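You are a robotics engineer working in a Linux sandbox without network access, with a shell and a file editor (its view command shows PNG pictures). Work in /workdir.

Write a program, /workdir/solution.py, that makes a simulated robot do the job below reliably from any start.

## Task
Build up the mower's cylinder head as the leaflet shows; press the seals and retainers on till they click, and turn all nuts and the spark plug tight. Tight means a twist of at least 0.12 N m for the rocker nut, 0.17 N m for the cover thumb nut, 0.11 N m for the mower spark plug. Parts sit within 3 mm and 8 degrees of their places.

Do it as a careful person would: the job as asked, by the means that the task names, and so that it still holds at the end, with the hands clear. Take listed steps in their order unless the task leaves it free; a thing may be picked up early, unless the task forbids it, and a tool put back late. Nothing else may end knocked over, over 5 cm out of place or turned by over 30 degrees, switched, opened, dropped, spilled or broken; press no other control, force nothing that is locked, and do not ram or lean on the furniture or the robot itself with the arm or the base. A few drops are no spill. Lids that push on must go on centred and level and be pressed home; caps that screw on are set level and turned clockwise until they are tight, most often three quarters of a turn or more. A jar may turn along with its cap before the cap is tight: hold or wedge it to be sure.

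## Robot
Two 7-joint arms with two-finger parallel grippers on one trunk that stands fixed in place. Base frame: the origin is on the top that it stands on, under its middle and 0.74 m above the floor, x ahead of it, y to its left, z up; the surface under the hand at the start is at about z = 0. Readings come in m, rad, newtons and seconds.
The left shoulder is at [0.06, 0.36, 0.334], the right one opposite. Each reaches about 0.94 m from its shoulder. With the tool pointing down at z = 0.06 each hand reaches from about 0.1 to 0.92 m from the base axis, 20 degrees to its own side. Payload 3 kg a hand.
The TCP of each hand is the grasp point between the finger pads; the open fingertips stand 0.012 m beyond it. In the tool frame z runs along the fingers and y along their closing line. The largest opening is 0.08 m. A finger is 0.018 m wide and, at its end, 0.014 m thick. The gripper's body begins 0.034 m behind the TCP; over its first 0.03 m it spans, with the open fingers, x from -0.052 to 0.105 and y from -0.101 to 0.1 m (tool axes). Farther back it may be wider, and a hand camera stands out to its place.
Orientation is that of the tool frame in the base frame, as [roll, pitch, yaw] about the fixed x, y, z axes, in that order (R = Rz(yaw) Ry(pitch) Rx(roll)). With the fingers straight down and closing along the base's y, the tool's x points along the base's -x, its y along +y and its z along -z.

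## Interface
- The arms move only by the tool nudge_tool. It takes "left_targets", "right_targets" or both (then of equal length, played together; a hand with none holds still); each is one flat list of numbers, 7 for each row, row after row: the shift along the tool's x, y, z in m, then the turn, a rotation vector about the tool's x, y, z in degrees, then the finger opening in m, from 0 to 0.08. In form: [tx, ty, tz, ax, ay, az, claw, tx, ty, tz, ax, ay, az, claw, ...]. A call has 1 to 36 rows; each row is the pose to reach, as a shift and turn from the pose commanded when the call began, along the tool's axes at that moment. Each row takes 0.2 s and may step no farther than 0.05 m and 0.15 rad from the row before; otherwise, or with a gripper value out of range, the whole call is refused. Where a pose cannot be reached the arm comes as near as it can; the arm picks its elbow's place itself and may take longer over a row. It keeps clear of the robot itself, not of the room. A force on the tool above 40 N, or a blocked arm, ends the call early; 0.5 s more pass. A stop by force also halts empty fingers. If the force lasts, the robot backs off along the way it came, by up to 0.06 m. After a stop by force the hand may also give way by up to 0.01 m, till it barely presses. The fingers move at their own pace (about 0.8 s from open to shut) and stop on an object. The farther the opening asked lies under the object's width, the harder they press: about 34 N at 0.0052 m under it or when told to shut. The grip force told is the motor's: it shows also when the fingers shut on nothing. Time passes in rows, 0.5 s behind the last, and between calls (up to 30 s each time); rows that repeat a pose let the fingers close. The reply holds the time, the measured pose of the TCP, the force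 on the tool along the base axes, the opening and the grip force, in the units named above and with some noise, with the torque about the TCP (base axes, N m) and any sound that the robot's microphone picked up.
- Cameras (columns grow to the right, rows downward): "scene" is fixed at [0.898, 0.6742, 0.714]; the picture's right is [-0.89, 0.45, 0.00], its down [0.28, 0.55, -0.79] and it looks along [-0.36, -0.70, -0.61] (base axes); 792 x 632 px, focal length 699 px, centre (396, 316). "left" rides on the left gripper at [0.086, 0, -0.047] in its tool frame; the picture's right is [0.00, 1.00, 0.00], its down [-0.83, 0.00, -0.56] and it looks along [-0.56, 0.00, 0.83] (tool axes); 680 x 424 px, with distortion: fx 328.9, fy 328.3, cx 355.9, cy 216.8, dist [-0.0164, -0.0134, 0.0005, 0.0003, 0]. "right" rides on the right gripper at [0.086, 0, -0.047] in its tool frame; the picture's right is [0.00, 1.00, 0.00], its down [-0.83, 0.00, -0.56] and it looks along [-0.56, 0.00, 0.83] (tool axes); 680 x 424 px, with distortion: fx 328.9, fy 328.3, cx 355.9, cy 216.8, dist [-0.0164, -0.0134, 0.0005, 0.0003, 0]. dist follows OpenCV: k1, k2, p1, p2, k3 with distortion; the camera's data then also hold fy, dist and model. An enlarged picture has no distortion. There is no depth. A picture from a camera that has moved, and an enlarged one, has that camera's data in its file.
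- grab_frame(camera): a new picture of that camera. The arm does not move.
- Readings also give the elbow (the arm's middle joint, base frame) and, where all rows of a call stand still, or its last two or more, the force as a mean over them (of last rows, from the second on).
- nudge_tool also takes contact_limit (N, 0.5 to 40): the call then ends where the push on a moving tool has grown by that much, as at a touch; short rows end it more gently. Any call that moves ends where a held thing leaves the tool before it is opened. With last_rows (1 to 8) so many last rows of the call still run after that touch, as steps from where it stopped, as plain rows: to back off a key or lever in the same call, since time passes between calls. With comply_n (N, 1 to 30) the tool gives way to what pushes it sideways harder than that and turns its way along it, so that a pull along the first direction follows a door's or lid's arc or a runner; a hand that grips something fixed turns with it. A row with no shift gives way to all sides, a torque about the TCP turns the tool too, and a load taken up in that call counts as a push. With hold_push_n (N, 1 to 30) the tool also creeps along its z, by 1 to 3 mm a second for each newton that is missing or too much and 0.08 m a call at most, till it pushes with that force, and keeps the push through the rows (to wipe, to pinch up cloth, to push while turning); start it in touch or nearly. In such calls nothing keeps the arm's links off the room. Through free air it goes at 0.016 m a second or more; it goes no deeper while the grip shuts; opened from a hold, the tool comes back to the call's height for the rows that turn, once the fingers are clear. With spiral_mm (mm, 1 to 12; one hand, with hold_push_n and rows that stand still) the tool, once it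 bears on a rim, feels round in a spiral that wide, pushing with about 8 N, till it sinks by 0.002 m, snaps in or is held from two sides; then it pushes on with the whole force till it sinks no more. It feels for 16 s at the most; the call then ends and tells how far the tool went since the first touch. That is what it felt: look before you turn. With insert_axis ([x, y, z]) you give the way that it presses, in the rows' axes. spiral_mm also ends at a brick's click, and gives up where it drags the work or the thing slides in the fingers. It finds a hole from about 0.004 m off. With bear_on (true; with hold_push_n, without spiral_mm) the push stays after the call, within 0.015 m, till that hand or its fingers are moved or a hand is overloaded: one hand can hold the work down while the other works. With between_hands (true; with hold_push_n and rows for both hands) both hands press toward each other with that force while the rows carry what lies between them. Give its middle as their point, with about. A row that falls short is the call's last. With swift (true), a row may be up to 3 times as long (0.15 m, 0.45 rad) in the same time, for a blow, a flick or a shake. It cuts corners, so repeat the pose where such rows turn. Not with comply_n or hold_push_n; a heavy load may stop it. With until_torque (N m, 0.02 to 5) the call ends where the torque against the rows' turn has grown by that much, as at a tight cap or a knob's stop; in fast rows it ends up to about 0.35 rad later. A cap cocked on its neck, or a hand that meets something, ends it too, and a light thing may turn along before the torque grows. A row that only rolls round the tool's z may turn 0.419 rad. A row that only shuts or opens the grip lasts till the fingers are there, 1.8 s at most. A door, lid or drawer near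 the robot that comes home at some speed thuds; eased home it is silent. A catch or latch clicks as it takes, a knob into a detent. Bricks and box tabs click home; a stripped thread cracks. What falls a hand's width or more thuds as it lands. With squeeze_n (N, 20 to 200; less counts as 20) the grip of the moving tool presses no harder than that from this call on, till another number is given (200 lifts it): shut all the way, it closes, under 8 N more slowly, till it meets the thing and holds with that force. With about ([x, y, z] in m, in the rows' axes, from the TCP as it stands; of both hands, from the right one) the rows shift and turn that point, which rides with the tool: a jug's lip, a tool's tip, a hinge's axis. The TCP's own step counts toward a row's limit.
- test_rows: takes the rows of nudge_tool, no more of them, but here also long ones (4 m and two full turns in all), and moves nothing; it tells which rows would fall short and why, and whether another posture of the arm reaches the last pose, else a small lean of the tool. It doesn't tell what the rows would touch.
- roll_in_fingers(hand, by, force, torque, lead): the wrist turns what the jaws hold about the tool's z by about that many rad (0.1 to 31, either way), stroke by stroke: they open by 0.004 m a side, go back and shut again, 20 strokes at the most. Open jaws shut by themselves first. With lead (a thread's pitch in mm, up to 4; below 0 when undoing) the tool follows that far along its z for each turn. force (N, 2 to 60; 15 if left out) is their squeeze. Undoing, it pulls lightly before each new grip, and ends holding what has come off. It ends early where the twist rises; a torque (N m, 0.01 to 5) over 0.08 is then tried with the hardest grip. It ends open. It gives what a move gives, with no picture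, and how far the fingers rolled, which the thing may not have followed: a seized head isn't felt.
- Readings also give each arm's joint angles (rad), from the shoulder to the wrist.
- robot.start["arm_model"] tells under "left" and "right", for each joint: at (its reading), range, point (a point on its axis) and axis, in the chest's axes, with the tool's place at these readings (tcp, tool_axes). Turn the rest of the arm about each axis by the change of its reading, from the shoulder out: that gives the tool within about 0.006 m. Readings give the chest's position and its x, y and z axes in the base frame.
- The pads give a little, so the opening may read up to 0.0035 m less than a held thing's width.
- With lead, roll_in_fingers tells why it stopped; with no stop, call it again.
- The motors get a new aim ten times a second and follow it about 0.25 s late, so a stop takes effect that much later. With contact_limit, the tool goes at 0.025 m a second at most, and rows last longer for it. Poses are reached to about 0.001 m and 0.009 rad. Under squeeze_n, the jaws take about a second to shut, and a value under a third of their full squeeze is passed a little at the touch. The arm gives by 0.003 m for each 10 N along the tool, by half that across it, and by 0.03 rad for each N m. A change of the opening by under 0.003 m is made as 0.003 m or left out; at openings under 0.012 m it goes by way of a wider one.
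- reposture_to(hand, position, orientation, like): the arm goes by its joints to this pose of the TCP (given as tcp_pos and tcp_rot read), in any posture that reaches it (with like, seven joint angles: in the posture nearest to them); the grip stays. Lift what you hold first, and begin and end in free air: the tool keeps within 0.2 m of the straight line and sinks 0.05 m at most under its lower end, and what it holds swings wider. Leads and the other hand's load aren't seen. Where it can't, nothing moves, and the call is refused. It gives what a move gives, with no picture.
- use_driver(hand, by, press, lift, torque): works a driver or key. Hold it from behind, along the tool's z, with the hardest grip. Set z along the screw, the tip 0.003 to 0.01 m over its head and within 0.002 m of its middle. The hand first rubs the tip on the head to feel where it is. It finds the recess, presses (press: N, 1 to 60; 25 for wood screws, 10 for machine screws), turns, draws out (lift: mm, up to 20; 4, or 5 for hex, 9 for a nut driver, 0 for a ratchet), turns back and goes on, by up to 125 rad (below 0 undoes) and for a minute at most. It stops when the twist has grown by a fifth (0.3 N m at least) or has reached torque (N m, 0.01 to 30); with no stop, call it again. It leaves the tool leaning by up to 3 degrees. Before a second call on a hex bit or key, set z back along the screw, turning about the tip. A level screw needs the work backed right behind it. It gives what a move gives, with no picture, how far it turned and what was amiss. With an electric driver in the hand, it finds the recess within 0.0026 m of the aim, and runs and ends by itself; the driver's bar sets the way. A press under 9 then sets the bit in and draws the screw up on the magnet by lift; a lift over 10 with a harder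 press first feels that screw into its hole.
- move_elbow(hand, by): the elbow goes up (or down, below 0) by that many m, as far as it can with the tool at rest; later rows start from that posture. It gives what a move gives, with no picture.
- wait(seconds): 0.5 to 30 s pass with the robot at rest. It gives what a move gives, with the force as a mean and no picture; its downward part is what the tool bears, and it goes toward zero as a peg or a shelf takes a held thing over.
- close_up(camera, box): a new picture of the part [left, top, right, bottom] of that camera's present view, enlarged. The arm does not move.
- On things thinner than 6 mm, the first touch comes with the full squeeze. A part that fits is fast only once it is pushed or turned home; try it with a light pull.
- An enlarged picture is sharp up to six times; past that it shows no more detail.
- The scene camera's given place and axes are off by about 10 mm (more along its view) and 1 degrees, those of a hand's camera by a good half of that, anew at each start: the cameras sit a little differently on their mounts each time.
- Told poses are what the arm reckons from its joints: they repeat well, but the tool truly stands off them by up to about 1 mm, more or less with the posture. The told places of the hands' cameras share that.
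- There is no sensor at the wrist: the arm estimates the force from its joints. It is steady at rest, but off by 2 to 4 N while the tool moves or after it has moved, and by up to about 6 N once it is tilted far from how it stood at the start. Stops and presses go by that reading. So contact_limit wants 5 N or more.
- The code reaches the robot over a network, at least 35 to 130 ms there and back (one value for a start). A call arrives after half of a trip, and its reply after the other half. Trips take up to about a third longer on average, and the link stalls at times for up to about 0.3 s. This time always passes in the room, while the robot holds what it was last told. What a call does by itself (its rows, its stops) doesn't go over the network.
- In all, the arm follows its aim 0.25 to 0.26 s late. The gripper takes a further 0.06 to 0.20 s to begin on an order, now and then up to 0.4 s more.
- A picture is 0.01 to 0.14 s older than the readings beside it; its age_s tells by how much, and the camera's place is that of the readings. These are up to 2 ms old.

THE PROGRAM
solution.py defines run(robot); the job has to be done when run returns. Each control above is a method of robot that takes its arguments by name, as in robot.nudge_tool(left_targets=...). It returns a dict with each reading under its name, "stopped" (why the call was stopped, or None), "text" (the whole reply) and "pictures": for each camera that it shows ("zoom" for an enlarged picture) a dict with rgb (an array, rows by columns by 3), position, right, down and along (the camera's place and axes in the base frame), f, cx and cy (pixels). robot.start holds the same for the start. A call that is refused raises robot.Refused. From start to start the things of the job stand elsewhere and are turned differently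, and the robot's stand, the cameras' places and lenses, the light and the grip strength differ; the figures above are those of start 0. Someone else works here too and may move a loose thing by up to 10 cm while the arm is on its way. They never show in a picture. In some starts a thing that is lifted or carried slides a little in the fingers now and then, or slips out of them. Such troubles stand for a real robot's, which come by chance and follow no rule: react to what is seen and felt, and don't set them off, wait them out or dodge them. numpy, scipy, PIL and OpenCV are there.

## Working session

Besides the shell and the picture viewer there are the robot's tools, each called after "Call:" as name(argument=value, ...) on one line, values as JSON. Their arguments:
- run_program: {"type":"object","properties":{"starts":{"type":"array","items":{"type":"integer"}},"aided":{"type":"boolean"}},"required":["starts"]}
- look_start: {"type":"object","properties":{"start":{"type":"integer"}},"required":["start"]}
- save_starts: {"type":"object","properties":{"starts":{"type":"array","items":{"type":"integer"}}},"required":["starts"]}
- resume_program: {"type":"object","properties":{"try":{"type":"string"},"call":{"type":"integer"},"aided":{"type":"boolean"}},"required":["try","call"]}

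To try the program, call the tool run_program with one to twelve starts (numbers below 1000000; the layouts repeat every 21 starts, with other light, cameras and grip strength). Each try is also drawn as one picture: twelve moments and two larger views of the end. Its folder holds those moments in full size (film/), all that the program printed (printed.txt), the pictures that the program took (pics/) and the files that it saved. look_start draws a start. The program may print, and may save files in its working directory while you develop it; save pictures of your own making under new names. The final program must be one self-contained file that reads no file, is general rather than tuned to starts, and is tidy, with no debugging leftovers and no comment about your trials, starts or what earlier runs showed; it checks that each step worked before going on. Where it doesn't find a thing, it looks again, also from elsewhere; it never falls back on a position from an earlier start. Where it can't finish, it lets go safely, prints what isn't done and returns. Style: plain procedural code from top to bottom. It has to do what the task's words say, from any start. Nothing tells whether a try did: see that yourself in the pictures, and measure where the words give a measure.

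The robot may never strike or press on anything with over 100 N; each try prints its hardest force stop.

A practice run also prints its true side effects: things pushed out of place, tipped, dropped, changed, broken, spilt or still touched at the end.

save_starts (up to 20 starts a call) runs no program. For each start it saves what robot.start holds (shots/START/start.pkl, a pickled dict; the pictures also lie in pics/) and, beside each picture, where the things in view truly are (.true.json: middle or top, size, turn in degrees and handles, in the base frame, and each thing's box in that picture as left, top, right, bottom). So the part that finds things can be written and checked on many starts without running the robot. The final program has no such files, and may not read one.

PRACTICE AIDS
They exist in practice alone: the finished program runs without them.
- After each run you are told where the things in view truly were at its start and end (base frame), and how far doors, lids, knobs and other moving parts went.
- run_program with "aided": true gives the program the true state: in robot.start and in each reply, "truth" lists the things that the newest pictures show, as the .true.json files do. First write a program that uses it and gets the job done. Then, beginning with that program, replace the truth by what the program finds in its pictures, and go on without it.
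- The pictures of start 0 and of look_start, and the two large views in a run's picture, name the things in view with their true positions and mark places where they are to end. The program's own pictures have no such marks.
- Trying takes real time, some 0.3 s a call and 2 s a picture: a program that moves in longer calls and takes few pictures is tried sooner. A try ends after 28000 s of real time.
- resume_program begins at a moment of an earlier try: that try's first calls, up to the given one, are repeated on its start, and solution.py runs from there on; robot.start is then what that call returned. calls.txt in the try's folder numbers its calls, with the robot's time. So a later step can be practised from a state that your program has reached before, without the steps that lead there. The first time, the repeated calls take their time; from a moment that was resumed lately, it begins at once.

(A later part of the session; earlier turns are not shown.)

```bash
cd /workdir; cat src/f_fetch*
```

```text
# ---------------------------------------------------------------- taking parts

# grip: height of the TCP over the part's foot. width: what the jaws read on it. The others are heights
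# of the foot over the deck: where it can first touch, where the hand gets it, and where it belongs.
PARTS = {
    'seal': dict(grip=14, width=13.6, entry=44, rest=8, seat=6),
    'spring': dict(grip=30, width=23.6, entry=44, rest=2, seat=0),
    'retainer': dict(grip=14.5, width=23.3, entry=44, rest=28.5, seat=27),
    'plate': dict(grip=22, width=5.2, entry=61, rest=9.5, seat=0),
    'pushrod': dict(grip=87, width=5.3, entry=3, rest=-49.5, seat=-50.5),
    'rocker': dict(grip=14, width=20.6, entry=61, rest=39, seat=39),
    'rocker nut': dict(grip=14, width=16.7, entry=61, rest=60, seat=54),
    'gasket': dict(grip=12.5, width=10.9, entry=20, rest=23, seat=0),
    'cover': dict(grip=93, width=25.2, entry=69, rest=4, seat=4),
    'thumb nut': dict(grip=32, width=21.5, entry=17, rest=15, seat=8),
    'plug': dict(grip=48, width=12, entry=-24.6, rest=-29.3, seat=-35.3),
}
TURNED = ('plate', 'rocker', 'gasket', 'cover')  # parts whose turn about the vertical matters
PLUG_TILT = 35  # the hand leans away from the cover while it holds the plug


def grips(kind, awkward):
    """Tool poses in a part's frame, each with a cost. Awkward ones only serve to move it aside."""
    height = PARTS[kind]['grip']
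    yaws = (0, 180) if kind in ('plate', 'rocker') else range(-180, 180, 10)
    if kind == 'gasket':
        return [(tool(54 * strip, along, height - 12 - lean / 8, 90 * s, lean=-lean * strip * s) @ pose(z=-12),
                 abs(along) / 4 + 2 * (strip != s) + lean)
                for strip in BOTH for s in BOTH for along in (0, 12, -12, 24, -24) for lean in (0, 5, 10, 15, 25)]
    if awkward:
        return [(tool(z=max(height, 16) - 7 + rise, yaw=yaw, tilt=tilt) @ pose(aside, 0, -7),
                 abs(tilt) / 8 + abs(aside) + rise)
                for yaw in yaws for tilt in (0, 15, -15, 30, -30, 45) for aside in (0, 4, -4) for rise in (0, 2, 4)]
    if kind == 'plate':
        return [(tool(4, 0, height, yaw), 0) for yaw in yaws]  # off the middle, to pass the posts
    tilts = {'pushrod': (0, 10, 20, 30, 40), 'cover': (0, 8, 16, 24), 'plug': (PLUG_TILT, PLUG_TILT + 8)}.get(kind, (0,))
    return [(tool(z=height, yaw=yaw, tilt=tilt), (tilt - tilts[0]) / 5 + (kind == 'cover') * abs(abs(yaw) - 90) / 20)
            for yaw in yaws for tilt in tilts]


def tilt_when_upright(held):
    """The tool's tilt at which a part that lies so in its frame would stand upright."""
    return np.degrees(np.arctan2(held[0, 2], -held[2, 2]))


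def righting_grips(thing, awkward):
    """Tool poses in a toppled part's frame, each with a cost. The good ones can turn it a quarter turn."""
    kind, frame = thing['kind'], thing['pose']
    inverted = frame[2, 2] < -0.7
    turns = range(0, 360, 15 if inverted and kind in ROUND else 90 if awkward else 180)
    found = []
    for end in (pose(), OTHER_END[kind]) if kind in OTHER_END else (pose(),):
        point = apply(frame @ end, [0, 0, FALLS[kind]['hold']])
        over = max(2.0, point[2] - thing['floor'] - 0.7)
        for tilt in (-28, -16, 0, 15, 30, 42, 50):
            sine, cosine = abs(np.sin(np.radians(tilt))), np.cos(np.radians(tilt))
            deep = np.clip((over - 9 * sine) / cosine, min(3, over / (sine + cosine)), 8)
            aside = np.sign(tilt) * max(0, 9 - (over - deep * cosine) / max(sine, 0.01))
            for turn in turns:
                yaw = yaw_of(middle_of(kind, frame)) + 90 + turn
                grip = inv(frame) @ tool(*point, yaw, tilt) @ pose(aside, 0, deep - TIP)
                upright = tilt_when_upright(inv(grip) @ end)
                needed = wrap(upright - 90 * np.sign(upright) * inverted)
                short = abs(needed - np.clip(needed, -28, 52)) + 50 * (abs(grip[2, 1]) > 0.5 or (
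                    kind not in ROUND and abs(grip[0, 1]) < 0.5))
                if awkward or short < 24:
                    found.append((grip @ pose(y=span_between(kind, grip).mean()), short / 2))
    return found


def span_between(kind, grip):
    """Where along the jaws' line a part begins and ends between the pads."""
    points = apply(inv(grip), skin(SHAPES[kind], 2))
    between = points[(np.abs(points[:, 0]) < 12) & (points[:, 2] < TIP + 3), 1]
    return np.array([between.min(), between.max()])


def width_in(thing, grip):
    """What the jaws should read on a thing."""
    return np.ptp(span_between(thing['kind'], grip)) - 1 if toppled(thing) else PARTS[thing['kind']]['width']


def gripper_points(frame, opening):
    return apply(frame, np.vstack([skin(fingers(opening)), PALM]))


def gripper_room(frame, opening, things, floor=0.0):
    """How far the open gripper at a pose stays from things; nothing if it would be on the floor."""
    points = gripper_points(frame, opening)
    points[:, 2] = np.where(points[:, 2] > floor + 0.3, np.maximum(points[:, 2], floor + 4), points[:, 2])
    return clearance(points, things) if points[:, 2].min() > min(floor, 0) + 0.3 else 0.0


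def plan_grip(hand, thing, awkward=False, apart=()):
    """The best way to take a thing: the tool's pose in its frame and the opening, or None."""
    kind, frame = thing['kind'], thing['pose']
    floor = thing.get('floor', min(0, frame[2, 3]))
    others = [other for other in obstacles(hand, thing, *apart)
              if (distance(other, thing) < 320 or other['kind'] == 'leaflet')
              and not (other['kind'] == 'board' and kind == 'gasket')]
    options = [(cost + abs(wrist_roll(hand, frame @ grip)) / 60, grip)
               for grip, cost in (righting_grips(thing, awkward) if toppled(thing) else grips(kind, awkward))
               if reachable(hand, frame @ grip) and width_in(thing, grip) < 71]
    best, least = None, np.inf
    for cost, grip in sorted(options, key=lambda option: option[0]):
        for margin, extra in ((13, 0), (7, 3)):
            if cost + extra < least:
                opening = min(80, width_in(thing, grip) + margin)
                gap = gripper_room(frame @ grip, opening, others, floor)
                if gap > (1.5 if awkward else 2.5) and cost + extra + max(0, 9 - gap) < least:
                    best, least = (grip, opening), cost + extra + max(0, 9 - gap)
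    return best


def within_reach(hand, thing):
    return stretch(hand, tool(*place_of(thing['pose']) + [0, 0, PARTS[thing['kind']]['grip']])) < 690


def forget(thing):
    state['things'] = [other for other in state['things'] if other is not thing]
    state['sockets'].discard(thing.get('socket'))


def lose(kind, frame):
    """Takes note that a part has gone astray near a pose."""
    state['lost'] = (kind, place_of(frame))
    state['fallen'].add(kind)


def look_again(hand, thing):
    """Examines a thing that may not be standing as it did at first."""
    forget(thing)
    spot = place_of(middle_of(thing['kind'], thing['pose']))
    thing = examine(hand, thing['kind'], np.array([*spot[:2], thing.get('floor', table_height(hand))]))
    state['things'] += [thing] if thing else []
    return thing


def look_at(hand, thing):
    """Looks at a thing from straight above. Gives it with its exact pose, or None if it is not there."""
    kind = thing['kind']
    if thing.get('stray'):
        return look_again(hand, thing)
    use(hand)
    look_down(hand, *place_of(thing['pose'])[:2] + [35 * ('socket' in thing), 0], 330)
    scan([picture(hand)])
    near = [other for other in state['things'] if other['kind'] == kind and distance(other, thing) < 30]
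    if not near:
        return None
    thing = min(near, key=lambda other: distance(other, thing))
    shot = picture(hand, around(kind, thing['pose'], 12))
    spread = (2, 2, 0.3, *[1.5 * ('socket' in thing)] * 2, 8 if kind == 'plug' else 3 * (kind in TURNED))
    fits = [fit([shot], kind, thing['pose'] @ pose(yaw=turn), spread, 6, others=obstacles(hand, thing))
            for turn in {'plate': (0, 180), 'rocker': (0, 180), 'plug': (0, 15, 30, 45)}.get(kind, (0,))]
    frame, match = max(fits, key=lambda entry: entry[1])
    seen('above', shot, kind, frame, match, obstacles(hand, thing), thing['pose'], [f[1] for f in fits])  #dev
    if 'socket' not in thing and (match < 0.38 or kind in state['fallen']):
        return look_again(hand, thing)
    if match < 0.5 and 'socket' in thing:
        forget(thing)
        return None
    thing.update(pose=frame, shot=shot, spread=spread)
    return thing


def carrying_height(kind):
    """A height of the TCP at which a part clears the head and all that is on it."""
    covered = any(fitted == 'cover' for fitted, _ in state['fitted'])
    return DECK + (101 if covered else 69) + PARTS[kind]['grip'] + 18


def gripping(hand, kind):
    return state['opening'][hand] == 0 and abs(width(hand) - (state['load'] or PARTS[kind])['width']) < 2.6


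def check_grip(hand, kind):
    if not gripping(hand, kind):
        raise Trouble('the %s is not in the hand' % kind)


def close_on(hand, thing, goal):
    """Lowers the open fingers round a part and shuts them. It is then the load."""
    kind, grip = thing['kind'], inv(thing['pose']) @ goal
    move(hand, raised(goal, 28))
    if feel(hand, goal, 8) and feel(hand, goal, 8) and not alike(tcp(hand), goal, 2, 2):
        raise Trouble('something is in the way of the %s' % kind)
    settle(hand, goal)
    if not alike(tcp(hand), goal, 2.5, 2):
        raise Trouble('the hand does not get down to the %s' % kind)
    jaws(hand, 0)
    note('shut', kind, width(hand), state[hand + '_grasp_force'], place_of(inv(goal) @ tcp(hand)))  #dev
    forget(thing)
    if abs(width(hand) - width_in(thing, grip)) > 2.6:
        lose(kind, thing['pose'])
        raise Trouble('the fingers did not close on the %s' % kind)
    held = inv(tcp(hand)) @ thing['pose']
    held[1, 3] = inv(grip)[1, 3]
    if kind in OTHER_END and grip[2, 3] < OTHER_END[kind][2, 3] / 2:
        held = held @ OTHER_END[kind]
    state['load'] = dict(kind=kind, hand=hand, held=held, width=width_in(thing, grip), origin=thing)


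def take(hand, thing, grip, opening):
    """Takes a thing that was just looked at and lifts it."""
    kind, frame, others = thing['kind'], thing['pose'], obstacles(hand, thing)
    travel(hand, raised(frame @ grip, 50), opening, carrying_height('thumb nut'))
    shot = picture(hand, around(kind, frame, 10))
    if 'shot' in thing and not toppled(thing) and (in_view(shot, frame, others) or 'socket' in thing):
        there, match = fit([shot], kind, frame, thing['spread'], 4, others=others)
        seen('before', shot, kind, there, match, others, frame)  #dev
        if match < 0.35 or norm(place_of(there) - place_of(frame)) > (6 if 'socket' in thing else 4):
            if 'socket' in thing:
                forget(thing)
            raise Trouble('the %s is no longer where it was' % kind)
        frame = fit([thing['shot'], shot], kind, frame, np.add(thing['spread'], [0, 0, 1, 0, 0, 0]), 2, others=others)[0]
        note('both', place_of(frame) - place_of(thing['pose']), place_of(frame))  #dev
        thing['pose'] = frame
    if 'socket' in thing:
        state['homes'][kind] = thing
    close_on(hand, thing, frame @ grip)
    state['fixed'] += [other for other in state['things'] if other['kind'] == 'board' and kind == 'gasket']
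    move(hand, raised(tcp(hand), 45), step=15)
    check_grip(hand, kind)
    if not toppled(thing):
        look_in_hand()


def look_in_hand():
    """Looks how the load lies in the fingers, and takes note if it has moved in them."""
    kind, hand, held = (state['load'][key] for key in ('kind', 'hand', 'held'))
    check_grip(hand, kind)
    shot = picture(hand, around(kind, tcp(hand) @ held, 12))
    pivot, guess, others = shot['tool'] @ pose(z=6), shot['tool'] @ held, fixtures(hand)
    spread = np.array([0.5, 0.5, 1, 0.5, 1.5, 1.5 * (kind in TURNED or kind == 'plug')])
    starts = [raised(guess, -drop) for drop in (0, 3, 6, 9, 12)]
    starts += [pivot @ pose(roll=roll) @ inv(pivot) @ guess for roll in (5, -5, 10, -10) if kind == 'gasket']
    fits = [fit([shot], kind, start, spread, 2.5 if kind == 'pushrod' else 1.5, pivot, others) for start in starts]
    if max(match for _, match in fits) < 0.6:
        starts = [pivot @ pose(pitch=pitch) @ inv(pivot) @ guess for pitch in (0, 8, -8, 16, -16)]
        fits += [fit([shot], kind, start, spread * [3, 1, 4, 2, 2, 1], 8, pivot, others) for start in starts]
    frame, match = max(fits, key=lambda entry: entry[1] + 0.06 * (entry is fits[0]) - 0.003 * angle_between(entry[0], guess))
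    seen('in hand', shot, kind, frame, match, others, guess, turn_of(inv(guess) @ frame))  #dev
    if match < 0.3:
        raise Trouble('the %s does not lie in the hand as it should' % kind)
    if kind == 'pushrod' or not alike(frame, guess, 2.2 if kind in ('spring', 'plug') else 1.3, 2.5):
        state['load']['held'] = inv(shot['tool']) @ frame


def stance():
    """The load over the origin, as upright as the hand gets it near the table, and how it will settle."""
    kind, held = state['load']['kind'], state['load']['held']
    if not toppled(state['load']['origin']):
        return [pose(yaw=-yaw_of(inv(held)))] * 2
    upright = tilt_when_upright(held)
    wanted = upright - 90 * np.sign(upright) * (kind in state['homes'])
    for tilt in np.linspace(np.clip(wanted, -45, 72), np.clip(wanted, -24, 46), 10):
        frame = resting(kind, tool(tilt=tilt) @ held)
        drop = max(0, 1.5 - gripper_points(frame @ inv(held), 40)[:, 2].min())
        if drop < 7:
            break
    settled = upright - 90 * np.sign(upright - tilt) * (abs(upright - tilt) > 60)
    return raised(frame, drop), resting(kind, tool(tilt=settled) @ held)


def free_place(next_hand, blocked):
    """Where on the table to let go of the load, with room to take it again, and the thing it is then."""
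    kind, hand, held = (state['load'][key] for key in ('kind', 'hand', 'held'))
    things, body, here = obstacles(hand), skin(SHAPES[kind]), dict(pose=tcp(hand) @ held)
    loosed, settled = stance()
    spots = np.mgrid[380:606:25, -475:476:25].reshape(2, -1).T + [0, state['head'][hand][1, 3]]
    for x, y in sorted(spots, key=lambda spot: norm(spot - place_of(here['pose'])[:2])):
        for turn in (0, 45, -45, 90, -90, 135, -135, 180):
            place = pose(x, y, table_height(hand), yaw_of(tcp(hand)) + turn)
            thing = dict(kind=kind, pose=place @ settled, floor=place[2, 3], stray=True)
            goal = place @ loosed @ inv(held)
            if (blocked and distance(thing, blocked) < distance(here, blocked) + 45 or not within_reach(next_hand, thing)
                    or clearance(apply(thing['pose'], body), things) < (30 if toppled(thing) else 25)):
                break
            if (reachable(hand, goal) and gripper_room(raised(goal, 2), state['load']['width'] + 16, things) > 12
                    and (toppled(thing) or plan_grip(next_hand, thing))):
                return place @ loosed, thing
    raise Trouble('there is no free place for the %s' % kind)


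def socket_place():
    """The load's pose in its socket, turned so that the hand has room, or None if it can't get it there."""
    kind, hand, held = (state['load'][key] for key in ('kind', 'hand', 'held'))
    if kind not in state['homes'] or not -53 < tilt_when_upright(held) < 77 or abs(held[1, 2]) > 0.2:
        return None
    foot, things = place_of(state['homes'][kind]['pose']), obstacles(hand)
    things = [thing for thing in things if thing.get('socket') != state['homes'][kind]['socket']]
    rooms = [(gripper_room(pose(*foot, yaw) @ inv(held), 26, things), pose(*foot, yaw))
             for yaw in range(0, 360, 15) if reachable(hand, pose(*foot, yaw) @ inv(held))]
    return max(((min(gap, 12) - abs(wrist_roll(hand, frame @ inv(held))) / 30, frame) for gap, frame in rooms if gap > 3),
               key=lambda entry: entry[0], default=(0, None))[1]


def put_down(next_hand, blocked=None):
    """Stands the load back in its socket, or on the table away from the thing that it blocked."""
    kind, hand, held = (state['load'][key] for key in ('kind', 'hand', 'held'))
    frame = socket_place()
    frame, thing = free_place(next_hand, blocked) if frame is None else (frame, state['homes'][kind])
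    note('put down', kind, place_of(frame), angle_between(frame, pose()), tilt_when_upright(held), yaw_of(frame @ inv(held)))  #dev
    travel(hand, raised(frame, 38 if 'socket' in thing else 14) @ inv(held), height=carrying_height(kind) + 25)
    check_grip(hand, kind)
    if 'socket' in thing:
        lower(frame)
        state['sockets'].add(thing['socket'])
    else:
        feel(hand, raised(frame, -1) @ inv(held))
    release(13)
    state['offered'] = False
    move(hand, raised(tcp(hand), 60))
    state['things'] = [other for other in state['things'] if other.get('socket', 0) != thing.get('socket')] + [thing]


def lower(goal):
    """Lowers the load to a pose, feeling for the hole where it catches. Tells whether it got there."""
    kind, hand, held = (state['load'][key] for key in ('kind', 'hand', 'held'))
    for action in ('feel', 'feel', 'spiral', 'feel', 'spiral', 'feel'):
        if action == 'feel':
            feel(hand, raised(tcp(hand), goal[2, 3] - 2 - (tcp(hand) @ held)[2, 3]))
        else:
            play_rows(hand, [[0] * 7] * 3, hold_push_n=8, spiral_mm=3, insert_axis=(-tcp(hand)[2, :3]).tolist())
        miss = place_of(tcp(hand) @ held) - place_of(goal)
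        note('lowered', action, miss, state[hand + '_ft_force'])  #dev
        check_grip(hand, kind)
        if miss[2] < (3.3 if action == 'spiral' else 2.2):
            return True
        if norm(miss[:2]) > 2.8:
            break
    return False


def release(margin):
    load, state['load'] = state['load'], None
    jaws(load['hand'], min(80, load['width'] + margin))


def movers(thing, hand):
    """The parts that it helps to move if a hand can't take a thing well, the best first."""
    near = [other for other in state['things']
            if other is not thing and other['kind'] in PARTS and distance(other, thing) < 260]
    near.sort(key=lambda other: distance(other, thing))
    yield from (other for other in near if plan_grip(hand, thing, apart=[other]))
    yield thing
    yield from (other for other in near if plan_grip(hand, thing, True, [other]))


def make_room(thing, next_hand):
    """Moves a part to where a hand can take it well, or else a part that is in its way."""
    for mover in (mover for mover in movers(thing, next_hand) if 'socket' not in mover):
        for hand in sorted(HANDS, key=lambda hand: -SIDE[hand] * mover['pose'][1, 3]):
            if plan_grip(hand, mover, True):
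                note('make room', mover['kind'], hand)  #dev
                goal = (next_hand, None) if mover is thing else (hand, thing)
                mover = look_at(hand, mover)
                plan = mover and plan_grip(hand, mover, True)
                if plan:
                    take(hand, mover, *plan)
                    put_down(*goal)
                return
    raise Trouble('there is no way to get hold of the %s' % thing['kind'])


def find_lost():
    """Looks for a lost part in its socket, where it was seen last, and then all over the table."""
    (kind, spot), state['lost'] = state['lost'], None
    home, hand = state['homes'].get(kind), hand_at(spot)
    if home:
        state['sockets'].add(home['socket'])
        if look_at(hand_at(place_of(home['pose'])), home):
            return
        state['things'] = [thing for thing in state['things'] if thing.get('socket') != home['socket']]
        state['sockets'].discard(home['socket'])
    use(hand)
    look_down(hand, *spot[:2], 440)
    if not search_for(kind, [picture(hand)], state['things']):
        search_for(kind, overview(hand) + overview(other_hand(hand)), state['things'])


def look_everywhere(hand, kind, shift):
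    """Looks all over the table for a kind of part, standing or not."""
    shots = overview(other_hand(hand), shift) + overview(hand, shift)
    scan(shots)
    if not any(thing['kind'] == kind for thing in state['things']):
        search_for(kind, shots, [thing for thing in state['things'] if thing['kind'] not in ROUND or shift == 0])


def fetch(hand, kind):
    """Finds a part of a kind and takes it upright."""
    if state['lost']:
        find_lost()
    shifts = [0, -130, 130]
    for _ in range(14):
        known = [thing for thing in state['things'] if thing['kind'] == kind]
        if not known and not shifts:
            break
        if not known:
            look_everywhere(hand, kind, shifts.pop(0))
            continue
        known.sort(key=lambda thing: (not thing.get('stray'), plan_grip(hand, thing) is None,
                                      -SIDE[hand] * thing['pose'][1, 3]))
        thing = look_at(hand, known[0]) if within_reach(hand, known[0]) else known[0]
        if thing is None:
            continue
        plan = within_reach(hand, thing) and 'shot' in thing and plan_grip(hand, thing)
        if not plan:
            make_room(thing, hand)
            continue
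        note('plan', kind, yaw_of(thing['pose'] @ plan[0]), angle_between(tool(), thing['pose'] @ plan[0]), plan[1])  #dev
        take(hand, thing, *plan)
        if not toppled(thing):
            return
        put_down(hand)
    state['sockets'] |= {socket for socket in SOCKETS if socket[0] == kind}
    raise Trouble('no %s is to be found' % kind)
```

```bash
cd /workdir; cat src/g_fit*
```

```text
# ---------------------------------------------------------------- fitting parts

# In the leaflet's order: the part, the hand, its place on the head, and the tool's yaw there.
STEPS = (
    [(kind, 'left', -30, 26 * s, 0) for kind in ('seal', 'spring', 'retainer') for s in BOTH]
    + [('plate', 'left', 12, 0, 0)]
    + [(kind, 'left', u, 26 * s, 0) for kind, u in (('pushrod', 24), ('rocker', 0), ('rocker nut', 0)) for s in BOTH]
    + [('gasket', 'right', 0, 0, 90), ('cover', 'right', 0, 0, 90), ('thumb nut', 'right', 0, -80, 90),
       ('thumb nut', 'left', 0, 80, -90), ('plug', 'left', 94, 0, 0)])

PRESSED = {'seal': 9, 'retainer': 12}  # the opening at which the fingertips bear on them

# Height of the TCP over the deck, the tool's tilt, the turn of one stroke, the turns that run the
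# part down and draw it tight, and the twist wanted in N m.
THREADS = {
    'rocker nut': dict(height=72.5, tilt=0, sweep=270, turns=8.2, twist=0.12),
    'thumb nut': dict(height=46, tilt=0, sweep=70, turns=7.4, twist=0.17),
    'plug': dict(height=18, tilt=PLUG_TILT, sweep=84, turns=6.3, twist=0.11),
}


def seat_for(axis, kind, height):
    """The load's pose on its place at a height, turned so that the tool has the yaw meant for it."""
    grip_yaw = yaw_of(inv(state['load']['held']))
    if kind in ('gasket', 'cover'):
        grip_yaw = 90 if grip_yaw > 0 else -90
    return axis @ pose(z=height, yaw=0 if kind in ('plate', 'rocker') else -grip_yaw)


def set_on(hand, kind, axis):
    """Carries the load to its place and lowers it as far as the hand gets it."""
    part = PARTS[kind]
    for _ in range(3):
        hover = seat_for(axis, kind, part['entry'] + 3)
        travel(hand, raised(hover, 10) @ inv(state['load']['held']), height=carrying_height(kind))
        state['offered'] = True
        look_in_hand()
        settle(hand, hover @ inv(state['load']['held']), 0.5)
        check_grip(hand, kind)
        note('hover', place_of(inv(hover) @ tcp(hand) @ state['load']['held']), place_of(state['load']['held']))  #dev
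        if kind == 'gasket' or lower(seat_for(axis, kind, part['rest'])) or state['clicked']:
            return
        move(hand, raised(hover, 10) @ inv(state['load']['held']), step=10)
    raise Trouble('the %s does not go down onto its place' % kind)


def press(hand, kind, axis, height):
    """Pushes a seal or a retainer from a height down its stem with the fingertips until it clicks."""
    top = max(piece['top'] for piece in SHAPES[kind]) + TIP
    over = axis @ tool(z=height + top + 8)
    for _ in range(2):
        if state['clicked']:
            return
        move(hand, over)
        jaws(hand, PRESSED[kind])
        settle(hand, over)
        feel(hand, axis @ tool(z=PARTS[kind]['seat'] + top - 2))
        for _ in range(30):
            stopped = play_rows(hand, [[0, 0, 1.6, 0, 0, 0, PRESSED[kind]]] * 2)['stopped']
            left = (inv(axis) @ tcp(hand))[2, 3] - top - PARTS[kind]['seat']
            firm = stopped or state[hand + '_ft_force'][2] > 34
            if state['clicked'] or firm or left < -5:
                break
        note('pressed', state['clicked'], left, state[hand + '_ft_force'])  #dev
        move(hand, raised(over, 12), step=10)
    if not state['clicked'] and not (firm and abs(left) < 2):
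        raise Trouble('the %s did not click' % kind)


def turned_about(axis, frame, angle):
    """A pose turned clockwise about an upright axis."""
    return axis @ pose(yaw=-angle) @ inv(axis) @ frame


def start_thread(hand, kind, axis):
    """Turns a nut or the plug in the hand until a light pull shows that its thread has taken."""
    for _ in range(3):
        start = tcp(hand)
        follow(hand, [turned_about(axis, start, angle) for angle in range(7, 36, 7)])
        turned = tcp(hand)
        follow(hand, [raised(turned, 4)] * 3)
        rise = tcp(hand)[2, 3] - turned[2, 3]
        note('pull', rise, state[hand + '_ft_force'])  #dev
        check_grip(hand, kind)
        if rise < 2.2:
            play_rows(hand, [[*(-4 * tcp(hand)[2, :3]), 0, 0, 0, 0]])
            return
        settle(hand, raised(start, 5))
        if not lower(seat_for(axis, kind, PARTS[kind]['rest'])):
            break
    raise Trouble('the thread of the %s does not take' % kind)


def stroke_start(hand, kind, axis, sweep):
    """Where a stroke begins. The long ones on the rocker nuts use most of the wrist's range."""
    middle = axis @ tool(z=THREADS[kind]['height'], tilt=THREADS[kind]['tilt'])
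    return turned_about(axis, middle, wrist_roll(hand, middle) * (kind == 'rocker nut') - sweep / 2)


def turning_rows(tilt, sweep, step, opening):
    """Rows that turn a tilted tool clockwise about the vertical."""
    down = np.array([-np.sin(np.radians(tilt)), 0, np.cos(np.radians(tilt))])
    return [[0, 0, 0, *(down * angle), opening] for angle in np.linspace(0, sweep, int(np.ceil(sweep / step)) + 1)]


def run_down(hand, kind, axis, turns):
    """Grips, turns, lets go and turns back, for so many turns. On a tight part the full grip slips."""
    tilt, sweep = THREADS[kind]['tilt'], THREADS[kind]['sweep']
    step, opening = 8.4 if tilt else 24, PARTS[kind]['width'] + 8
    stroke = turning_rows(tilt, sweep, step, 0) + turning_rows(tilt, sweep, step, opening)[::-1]
    left, stops = int(np.ceil(turns * 360 / sweep)), 0
    while left > 0 and stops < 6:
        if state['opening'][hand] == 0:
            jaws(hand, opening)
        settle(hand, stroke_start(hand, kind, axis, sweep), 1.2)
        count = min(36 // len(stroke), left) if left > 8 else 1
        if play_rows(hand, stroke * count)['stopped']:
            stops += 1
            jaws(hand, opening)
        else:
            left -= count
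        note('stroke', left, state['robot'].spin(kind, axis))  #dev


def resists(hand, kind, axis):
    """Whether a slow stroke on a nut meets the twist that is wanted."""
    thread = THREADS[kind]
    settle(hand, stroke_start(hand, kind, axis, 60), 1.2)
    jaws(hand, 0)
    check_grip(hand, kind)
    stopped = play_rows(hand, turning_rows(0, 60, 10, 0)[1:], until_torque=thread['twist'])['stopped']
    jaws(hand, PARTS[kind]['width'] + 8)
    note('resists', bool(stopped), state['robot'].spin(kind, axis))  #dev
    return bool(stopped)


def flats_resist(hand, axis):
    """Turns the plug by its hexagon. Once it is tight, its corners pry the jaws apart."""
    start = axis @ tool(z=-8, yaw=30, tilt=40)
    jaws(hand, 36)
    settle(hand, raised(start, max(0, tcp(hand)[2, 3] - start[2, 3])), 1.2)
    feel(hand, start, 8)
    settle(hand, start, 1.2)
    play_rows(hand, [[0] * 7] * 2, squeeze_n=26)
    widths = [width(hand)]
    while len(widths) < 11 and widths[-1] < min(widths) + 1.3:
        play(hand, [turned_about(axis, start, 7 * len(widths))])
        widths.append(width(hand))
    play_rows(hand, [[0, 0, 0, 0, 0, 0, 36]], squeeze_n=200)
    note('flats', widths, state['robot'].spin('plug', axis))  #dev
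    if not 19 < min(widths) < 24:
        raise Trouble('the hexagon of the plug is not between the fingers')
    return widths[-1] >= min(widths) + 1.3


def screw(hand, kind, axis):
    start_thread(hand, kind, axis)
    release(8)
    run_down(hand, kind, axis, THREADS[kind]['turns'])
    if not any(flats_resist(hand, axis) if kind == 'plug' else resists(hand, kind, axis) for _ in range(8)):
        raise Trouble('the %s does not come tight' % kind)
    if kind != 'plug':
        run_down(hand, kind, axis, 0.5)


def painted(shot, kind, frame):
    """How much of a part's upper rim has its colour in a picture. Steel and black parts always pass."""
    if kind not in LOOKS or LOOKS[kind][0] == 'neutral':
        return 1.0
    face = SHAPES[kind][0]
    pixels = project(shot, apply(frame, at_height(face['points'] - 2 * face['normals'], face['top'])))
    return cv2.remap(coloured(shot, LOOKS[kind][0]), pixels[None].astype(np.float32), None, cv2.INTER_LINEAR).mean()


def in_place(frame, seat):
    error = inv(seat) @ frame
    return norm(error[:2, 3]) < 2.5 and abs(error[2, 3]) < 3.6 and angle_between(frame, seat) < 5


def locate(hand, kind, seat):
    """Looks for a part on or over its seat, from other sides too if need be. Gives its pose or None."""
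    part, others = PARTS[kind], fixtures(hand)
    lifts = np.arange(0, part['entry'] - part['seat'] + 5, 7)
    spread = (0.7, 0.7, 3, 2, 2, 8 if kind == 'plug' else 3 * (kind in TURNED))
    target = place_of(seat) * [1, 1, 0] + [0, 0, DECK + 30]
    best, least = None, 0.5
    for turn in (0, 55, -55):
        if turn or norm(place_of(tcp(hand)) - target) > 150:
            travel(hand, aim(hand, target, 270 if kind in ('gasket', 'cover') else 220, turn, 15), 40, 250)
        else:
            move(hand, raised(tcp(hand), 55))
        shot = picture(hand, np.vstack([around(kind, seat, 12), around(kind, raised(seat, lifts[-1]), 0)]))
        for lift in lifts:
            frame, match = max((fit([shot], kind, raised(seat, lift) @ pose(yaw=yaw), spread, 4, others=others)
                                for yaw in ((0, 15, 30, 45) if kind == 'plug' else (0,))), key=lambda entry: entry[1])
            colour = painted(shot, kind, frame)
            if lift == 0 or match > 0.5: seen('seated', shot, kind, frame, match, others, seat, [*turn_of(inv(seat) @ frame), colour])  #dev
            if match > 0.5 and colour > 0.15 and in_place(frame, seat):
                return frame
            if match > least and colour > 0.15:
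                best, least = frame, match
    return best


def free_hand(hand):
    """Puts down what a hand still holds, or else opens it, and lifts it clear."""
    if state['load'] and state['load']['hand'] == hand:
        try:
            state['load']['width'] = max(width(hand), 5)
            check_grip(hand, state['load']['kind'])
            put_down(hand)
        except Trouble:
            if width(hand) > 3:
                feel(hand, raised(tcp(hand), -tcp(hand)[2, 3]))
            lose(state['load']['kind'], tcp(hand))
        state['load'] = None
    if tcp(hand)[2, 3] < 230 or state['opening'][hand] == 0:
        jaws(hand, min(80, width(hand) + 10))
        move(hand, raised(tcp(hand), max(0, 230 - tcp(hand)[2, 3])))


def bring(hand, kind, axis, found):
    """Gets a part onto its place and makes it fast. found is its pose if it is on the head already."""
    if found is not None and kind in PRESSED:
        travel(hand, axis @ tool(z=90), height=carrying_height(kind))
        press(hand, kind, axis, (inv(axis) @ found)[2, 3] + 2)
        return
    if found is not None and kind in THREADS:
        goal = axis @ tool(z=max((inv(axis) @ found)[2, 3] + PARTS[kind]['grip'], THREADS[kind]['height']),
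                           tilt=THREADS[kind]['tilt'])
        travel(hand, raised(goal, 40), PARTS[kind]['width'] + 8, carrying_height(kind))
        close_on(hand, dict(kind=kind, pose=raised(axis, (inv(axis) @ found)[2, 3])), goal)
        lower(seat_for(axis, kind, PARTS[kind]['rest']))
    elif found is not None:
        thing = dict(kind=kind, pose=found)
        plan = plan_grip(hand, thing)
        if not plan:
            raise Trouble('the %s sits askew and cannot be taken again' % kind)
        take(hand, thing, *plan)
        set_on(hand, kind, axis)
    else:
        fetch(hand, kind)
        set_on(hand, kind, axis)
    if kind in THREADS:
        screw(hand, kind, axis)
        return
    release(13 if kind in ('gasket', 'cover') else 8.5)
    if kind in PRESSED:
        press(hand, kind, axis, PARTS[kind]['rest'])


def fit_part(kind, hand, u, v, yaw):
    """One step of the leaflet, tried again as long as there is hope."""
    axis = state['head'][hand] @ pose(u, v, 0, yaw)
    seat = state['head'][hand] @ pose(u, v, PARTS[kind]['seat'])
    state.update(clicked=False, offered=False)
    found, fast = None, False
    for attempt in range(10):
        if attempt == 2:
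            state['fallen'].add(kind)
        try:
            bring(hand, kind, axis, found)
            fast = True
        except Trouble as trouble:
            print('%s: %s' % (kind, trouble))
            note('TROUBLE', trouble, state['robot'].truth(kind, True))  #dev
            act('grab_frame', camera='scene')  #dev
            note('  truth', state['robot'].truth(kind, True))  #dev
            fast = state['clicked'] or kind not in PRESSED and kind not in THREADS
            for either in HANDS:
                free_hand(either)
        if state['offered']:
            use(hand)
            found = locate(hand, kind, seat)
            state['offered'] = found is not None
            if found is not None:
                state['lost'] = None
            elif not state['lost']:
                lose(kind, seat)
            if found is not None and fast and in_place(found, seat):
                note('DONE', kind, state['robot'].truth(kind))  #dev
                state['fitted'].append((kind, inv(state['head'][hand]) @ seat))
                return
            note('DOUBT', kind, found is not None, state['robot'].truth(kind))  #dev
    raise Trouble('the %s could not be fitted' % kind)


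def run(robot):
    begin(robot)
    try:
        state['wanted'] = {step[0] for step in STEPS}
        survey()
        for index, step in enumerate(STEPS):
            state['wanted'] = {later[0] for later in STEPS[index:]}
            note('STEP', *step)  #dev
            fit_part(*step)
    except Trouble as trouble:
        print('Stopped: %s.' % trouble)
    for hand in HANDS:
        try:
            free_hand(hand)
            park(hand)
        except Trouble as trouble:
            print('The %s hand is not parked: %s.' % (hand, trouble))
    missing = [step[0] for step in STEPS[len(state['fitted']):]]
    print('Not done: %s.' % ', '.join(missing) if missing else 'The cylinder head is built up.')
```

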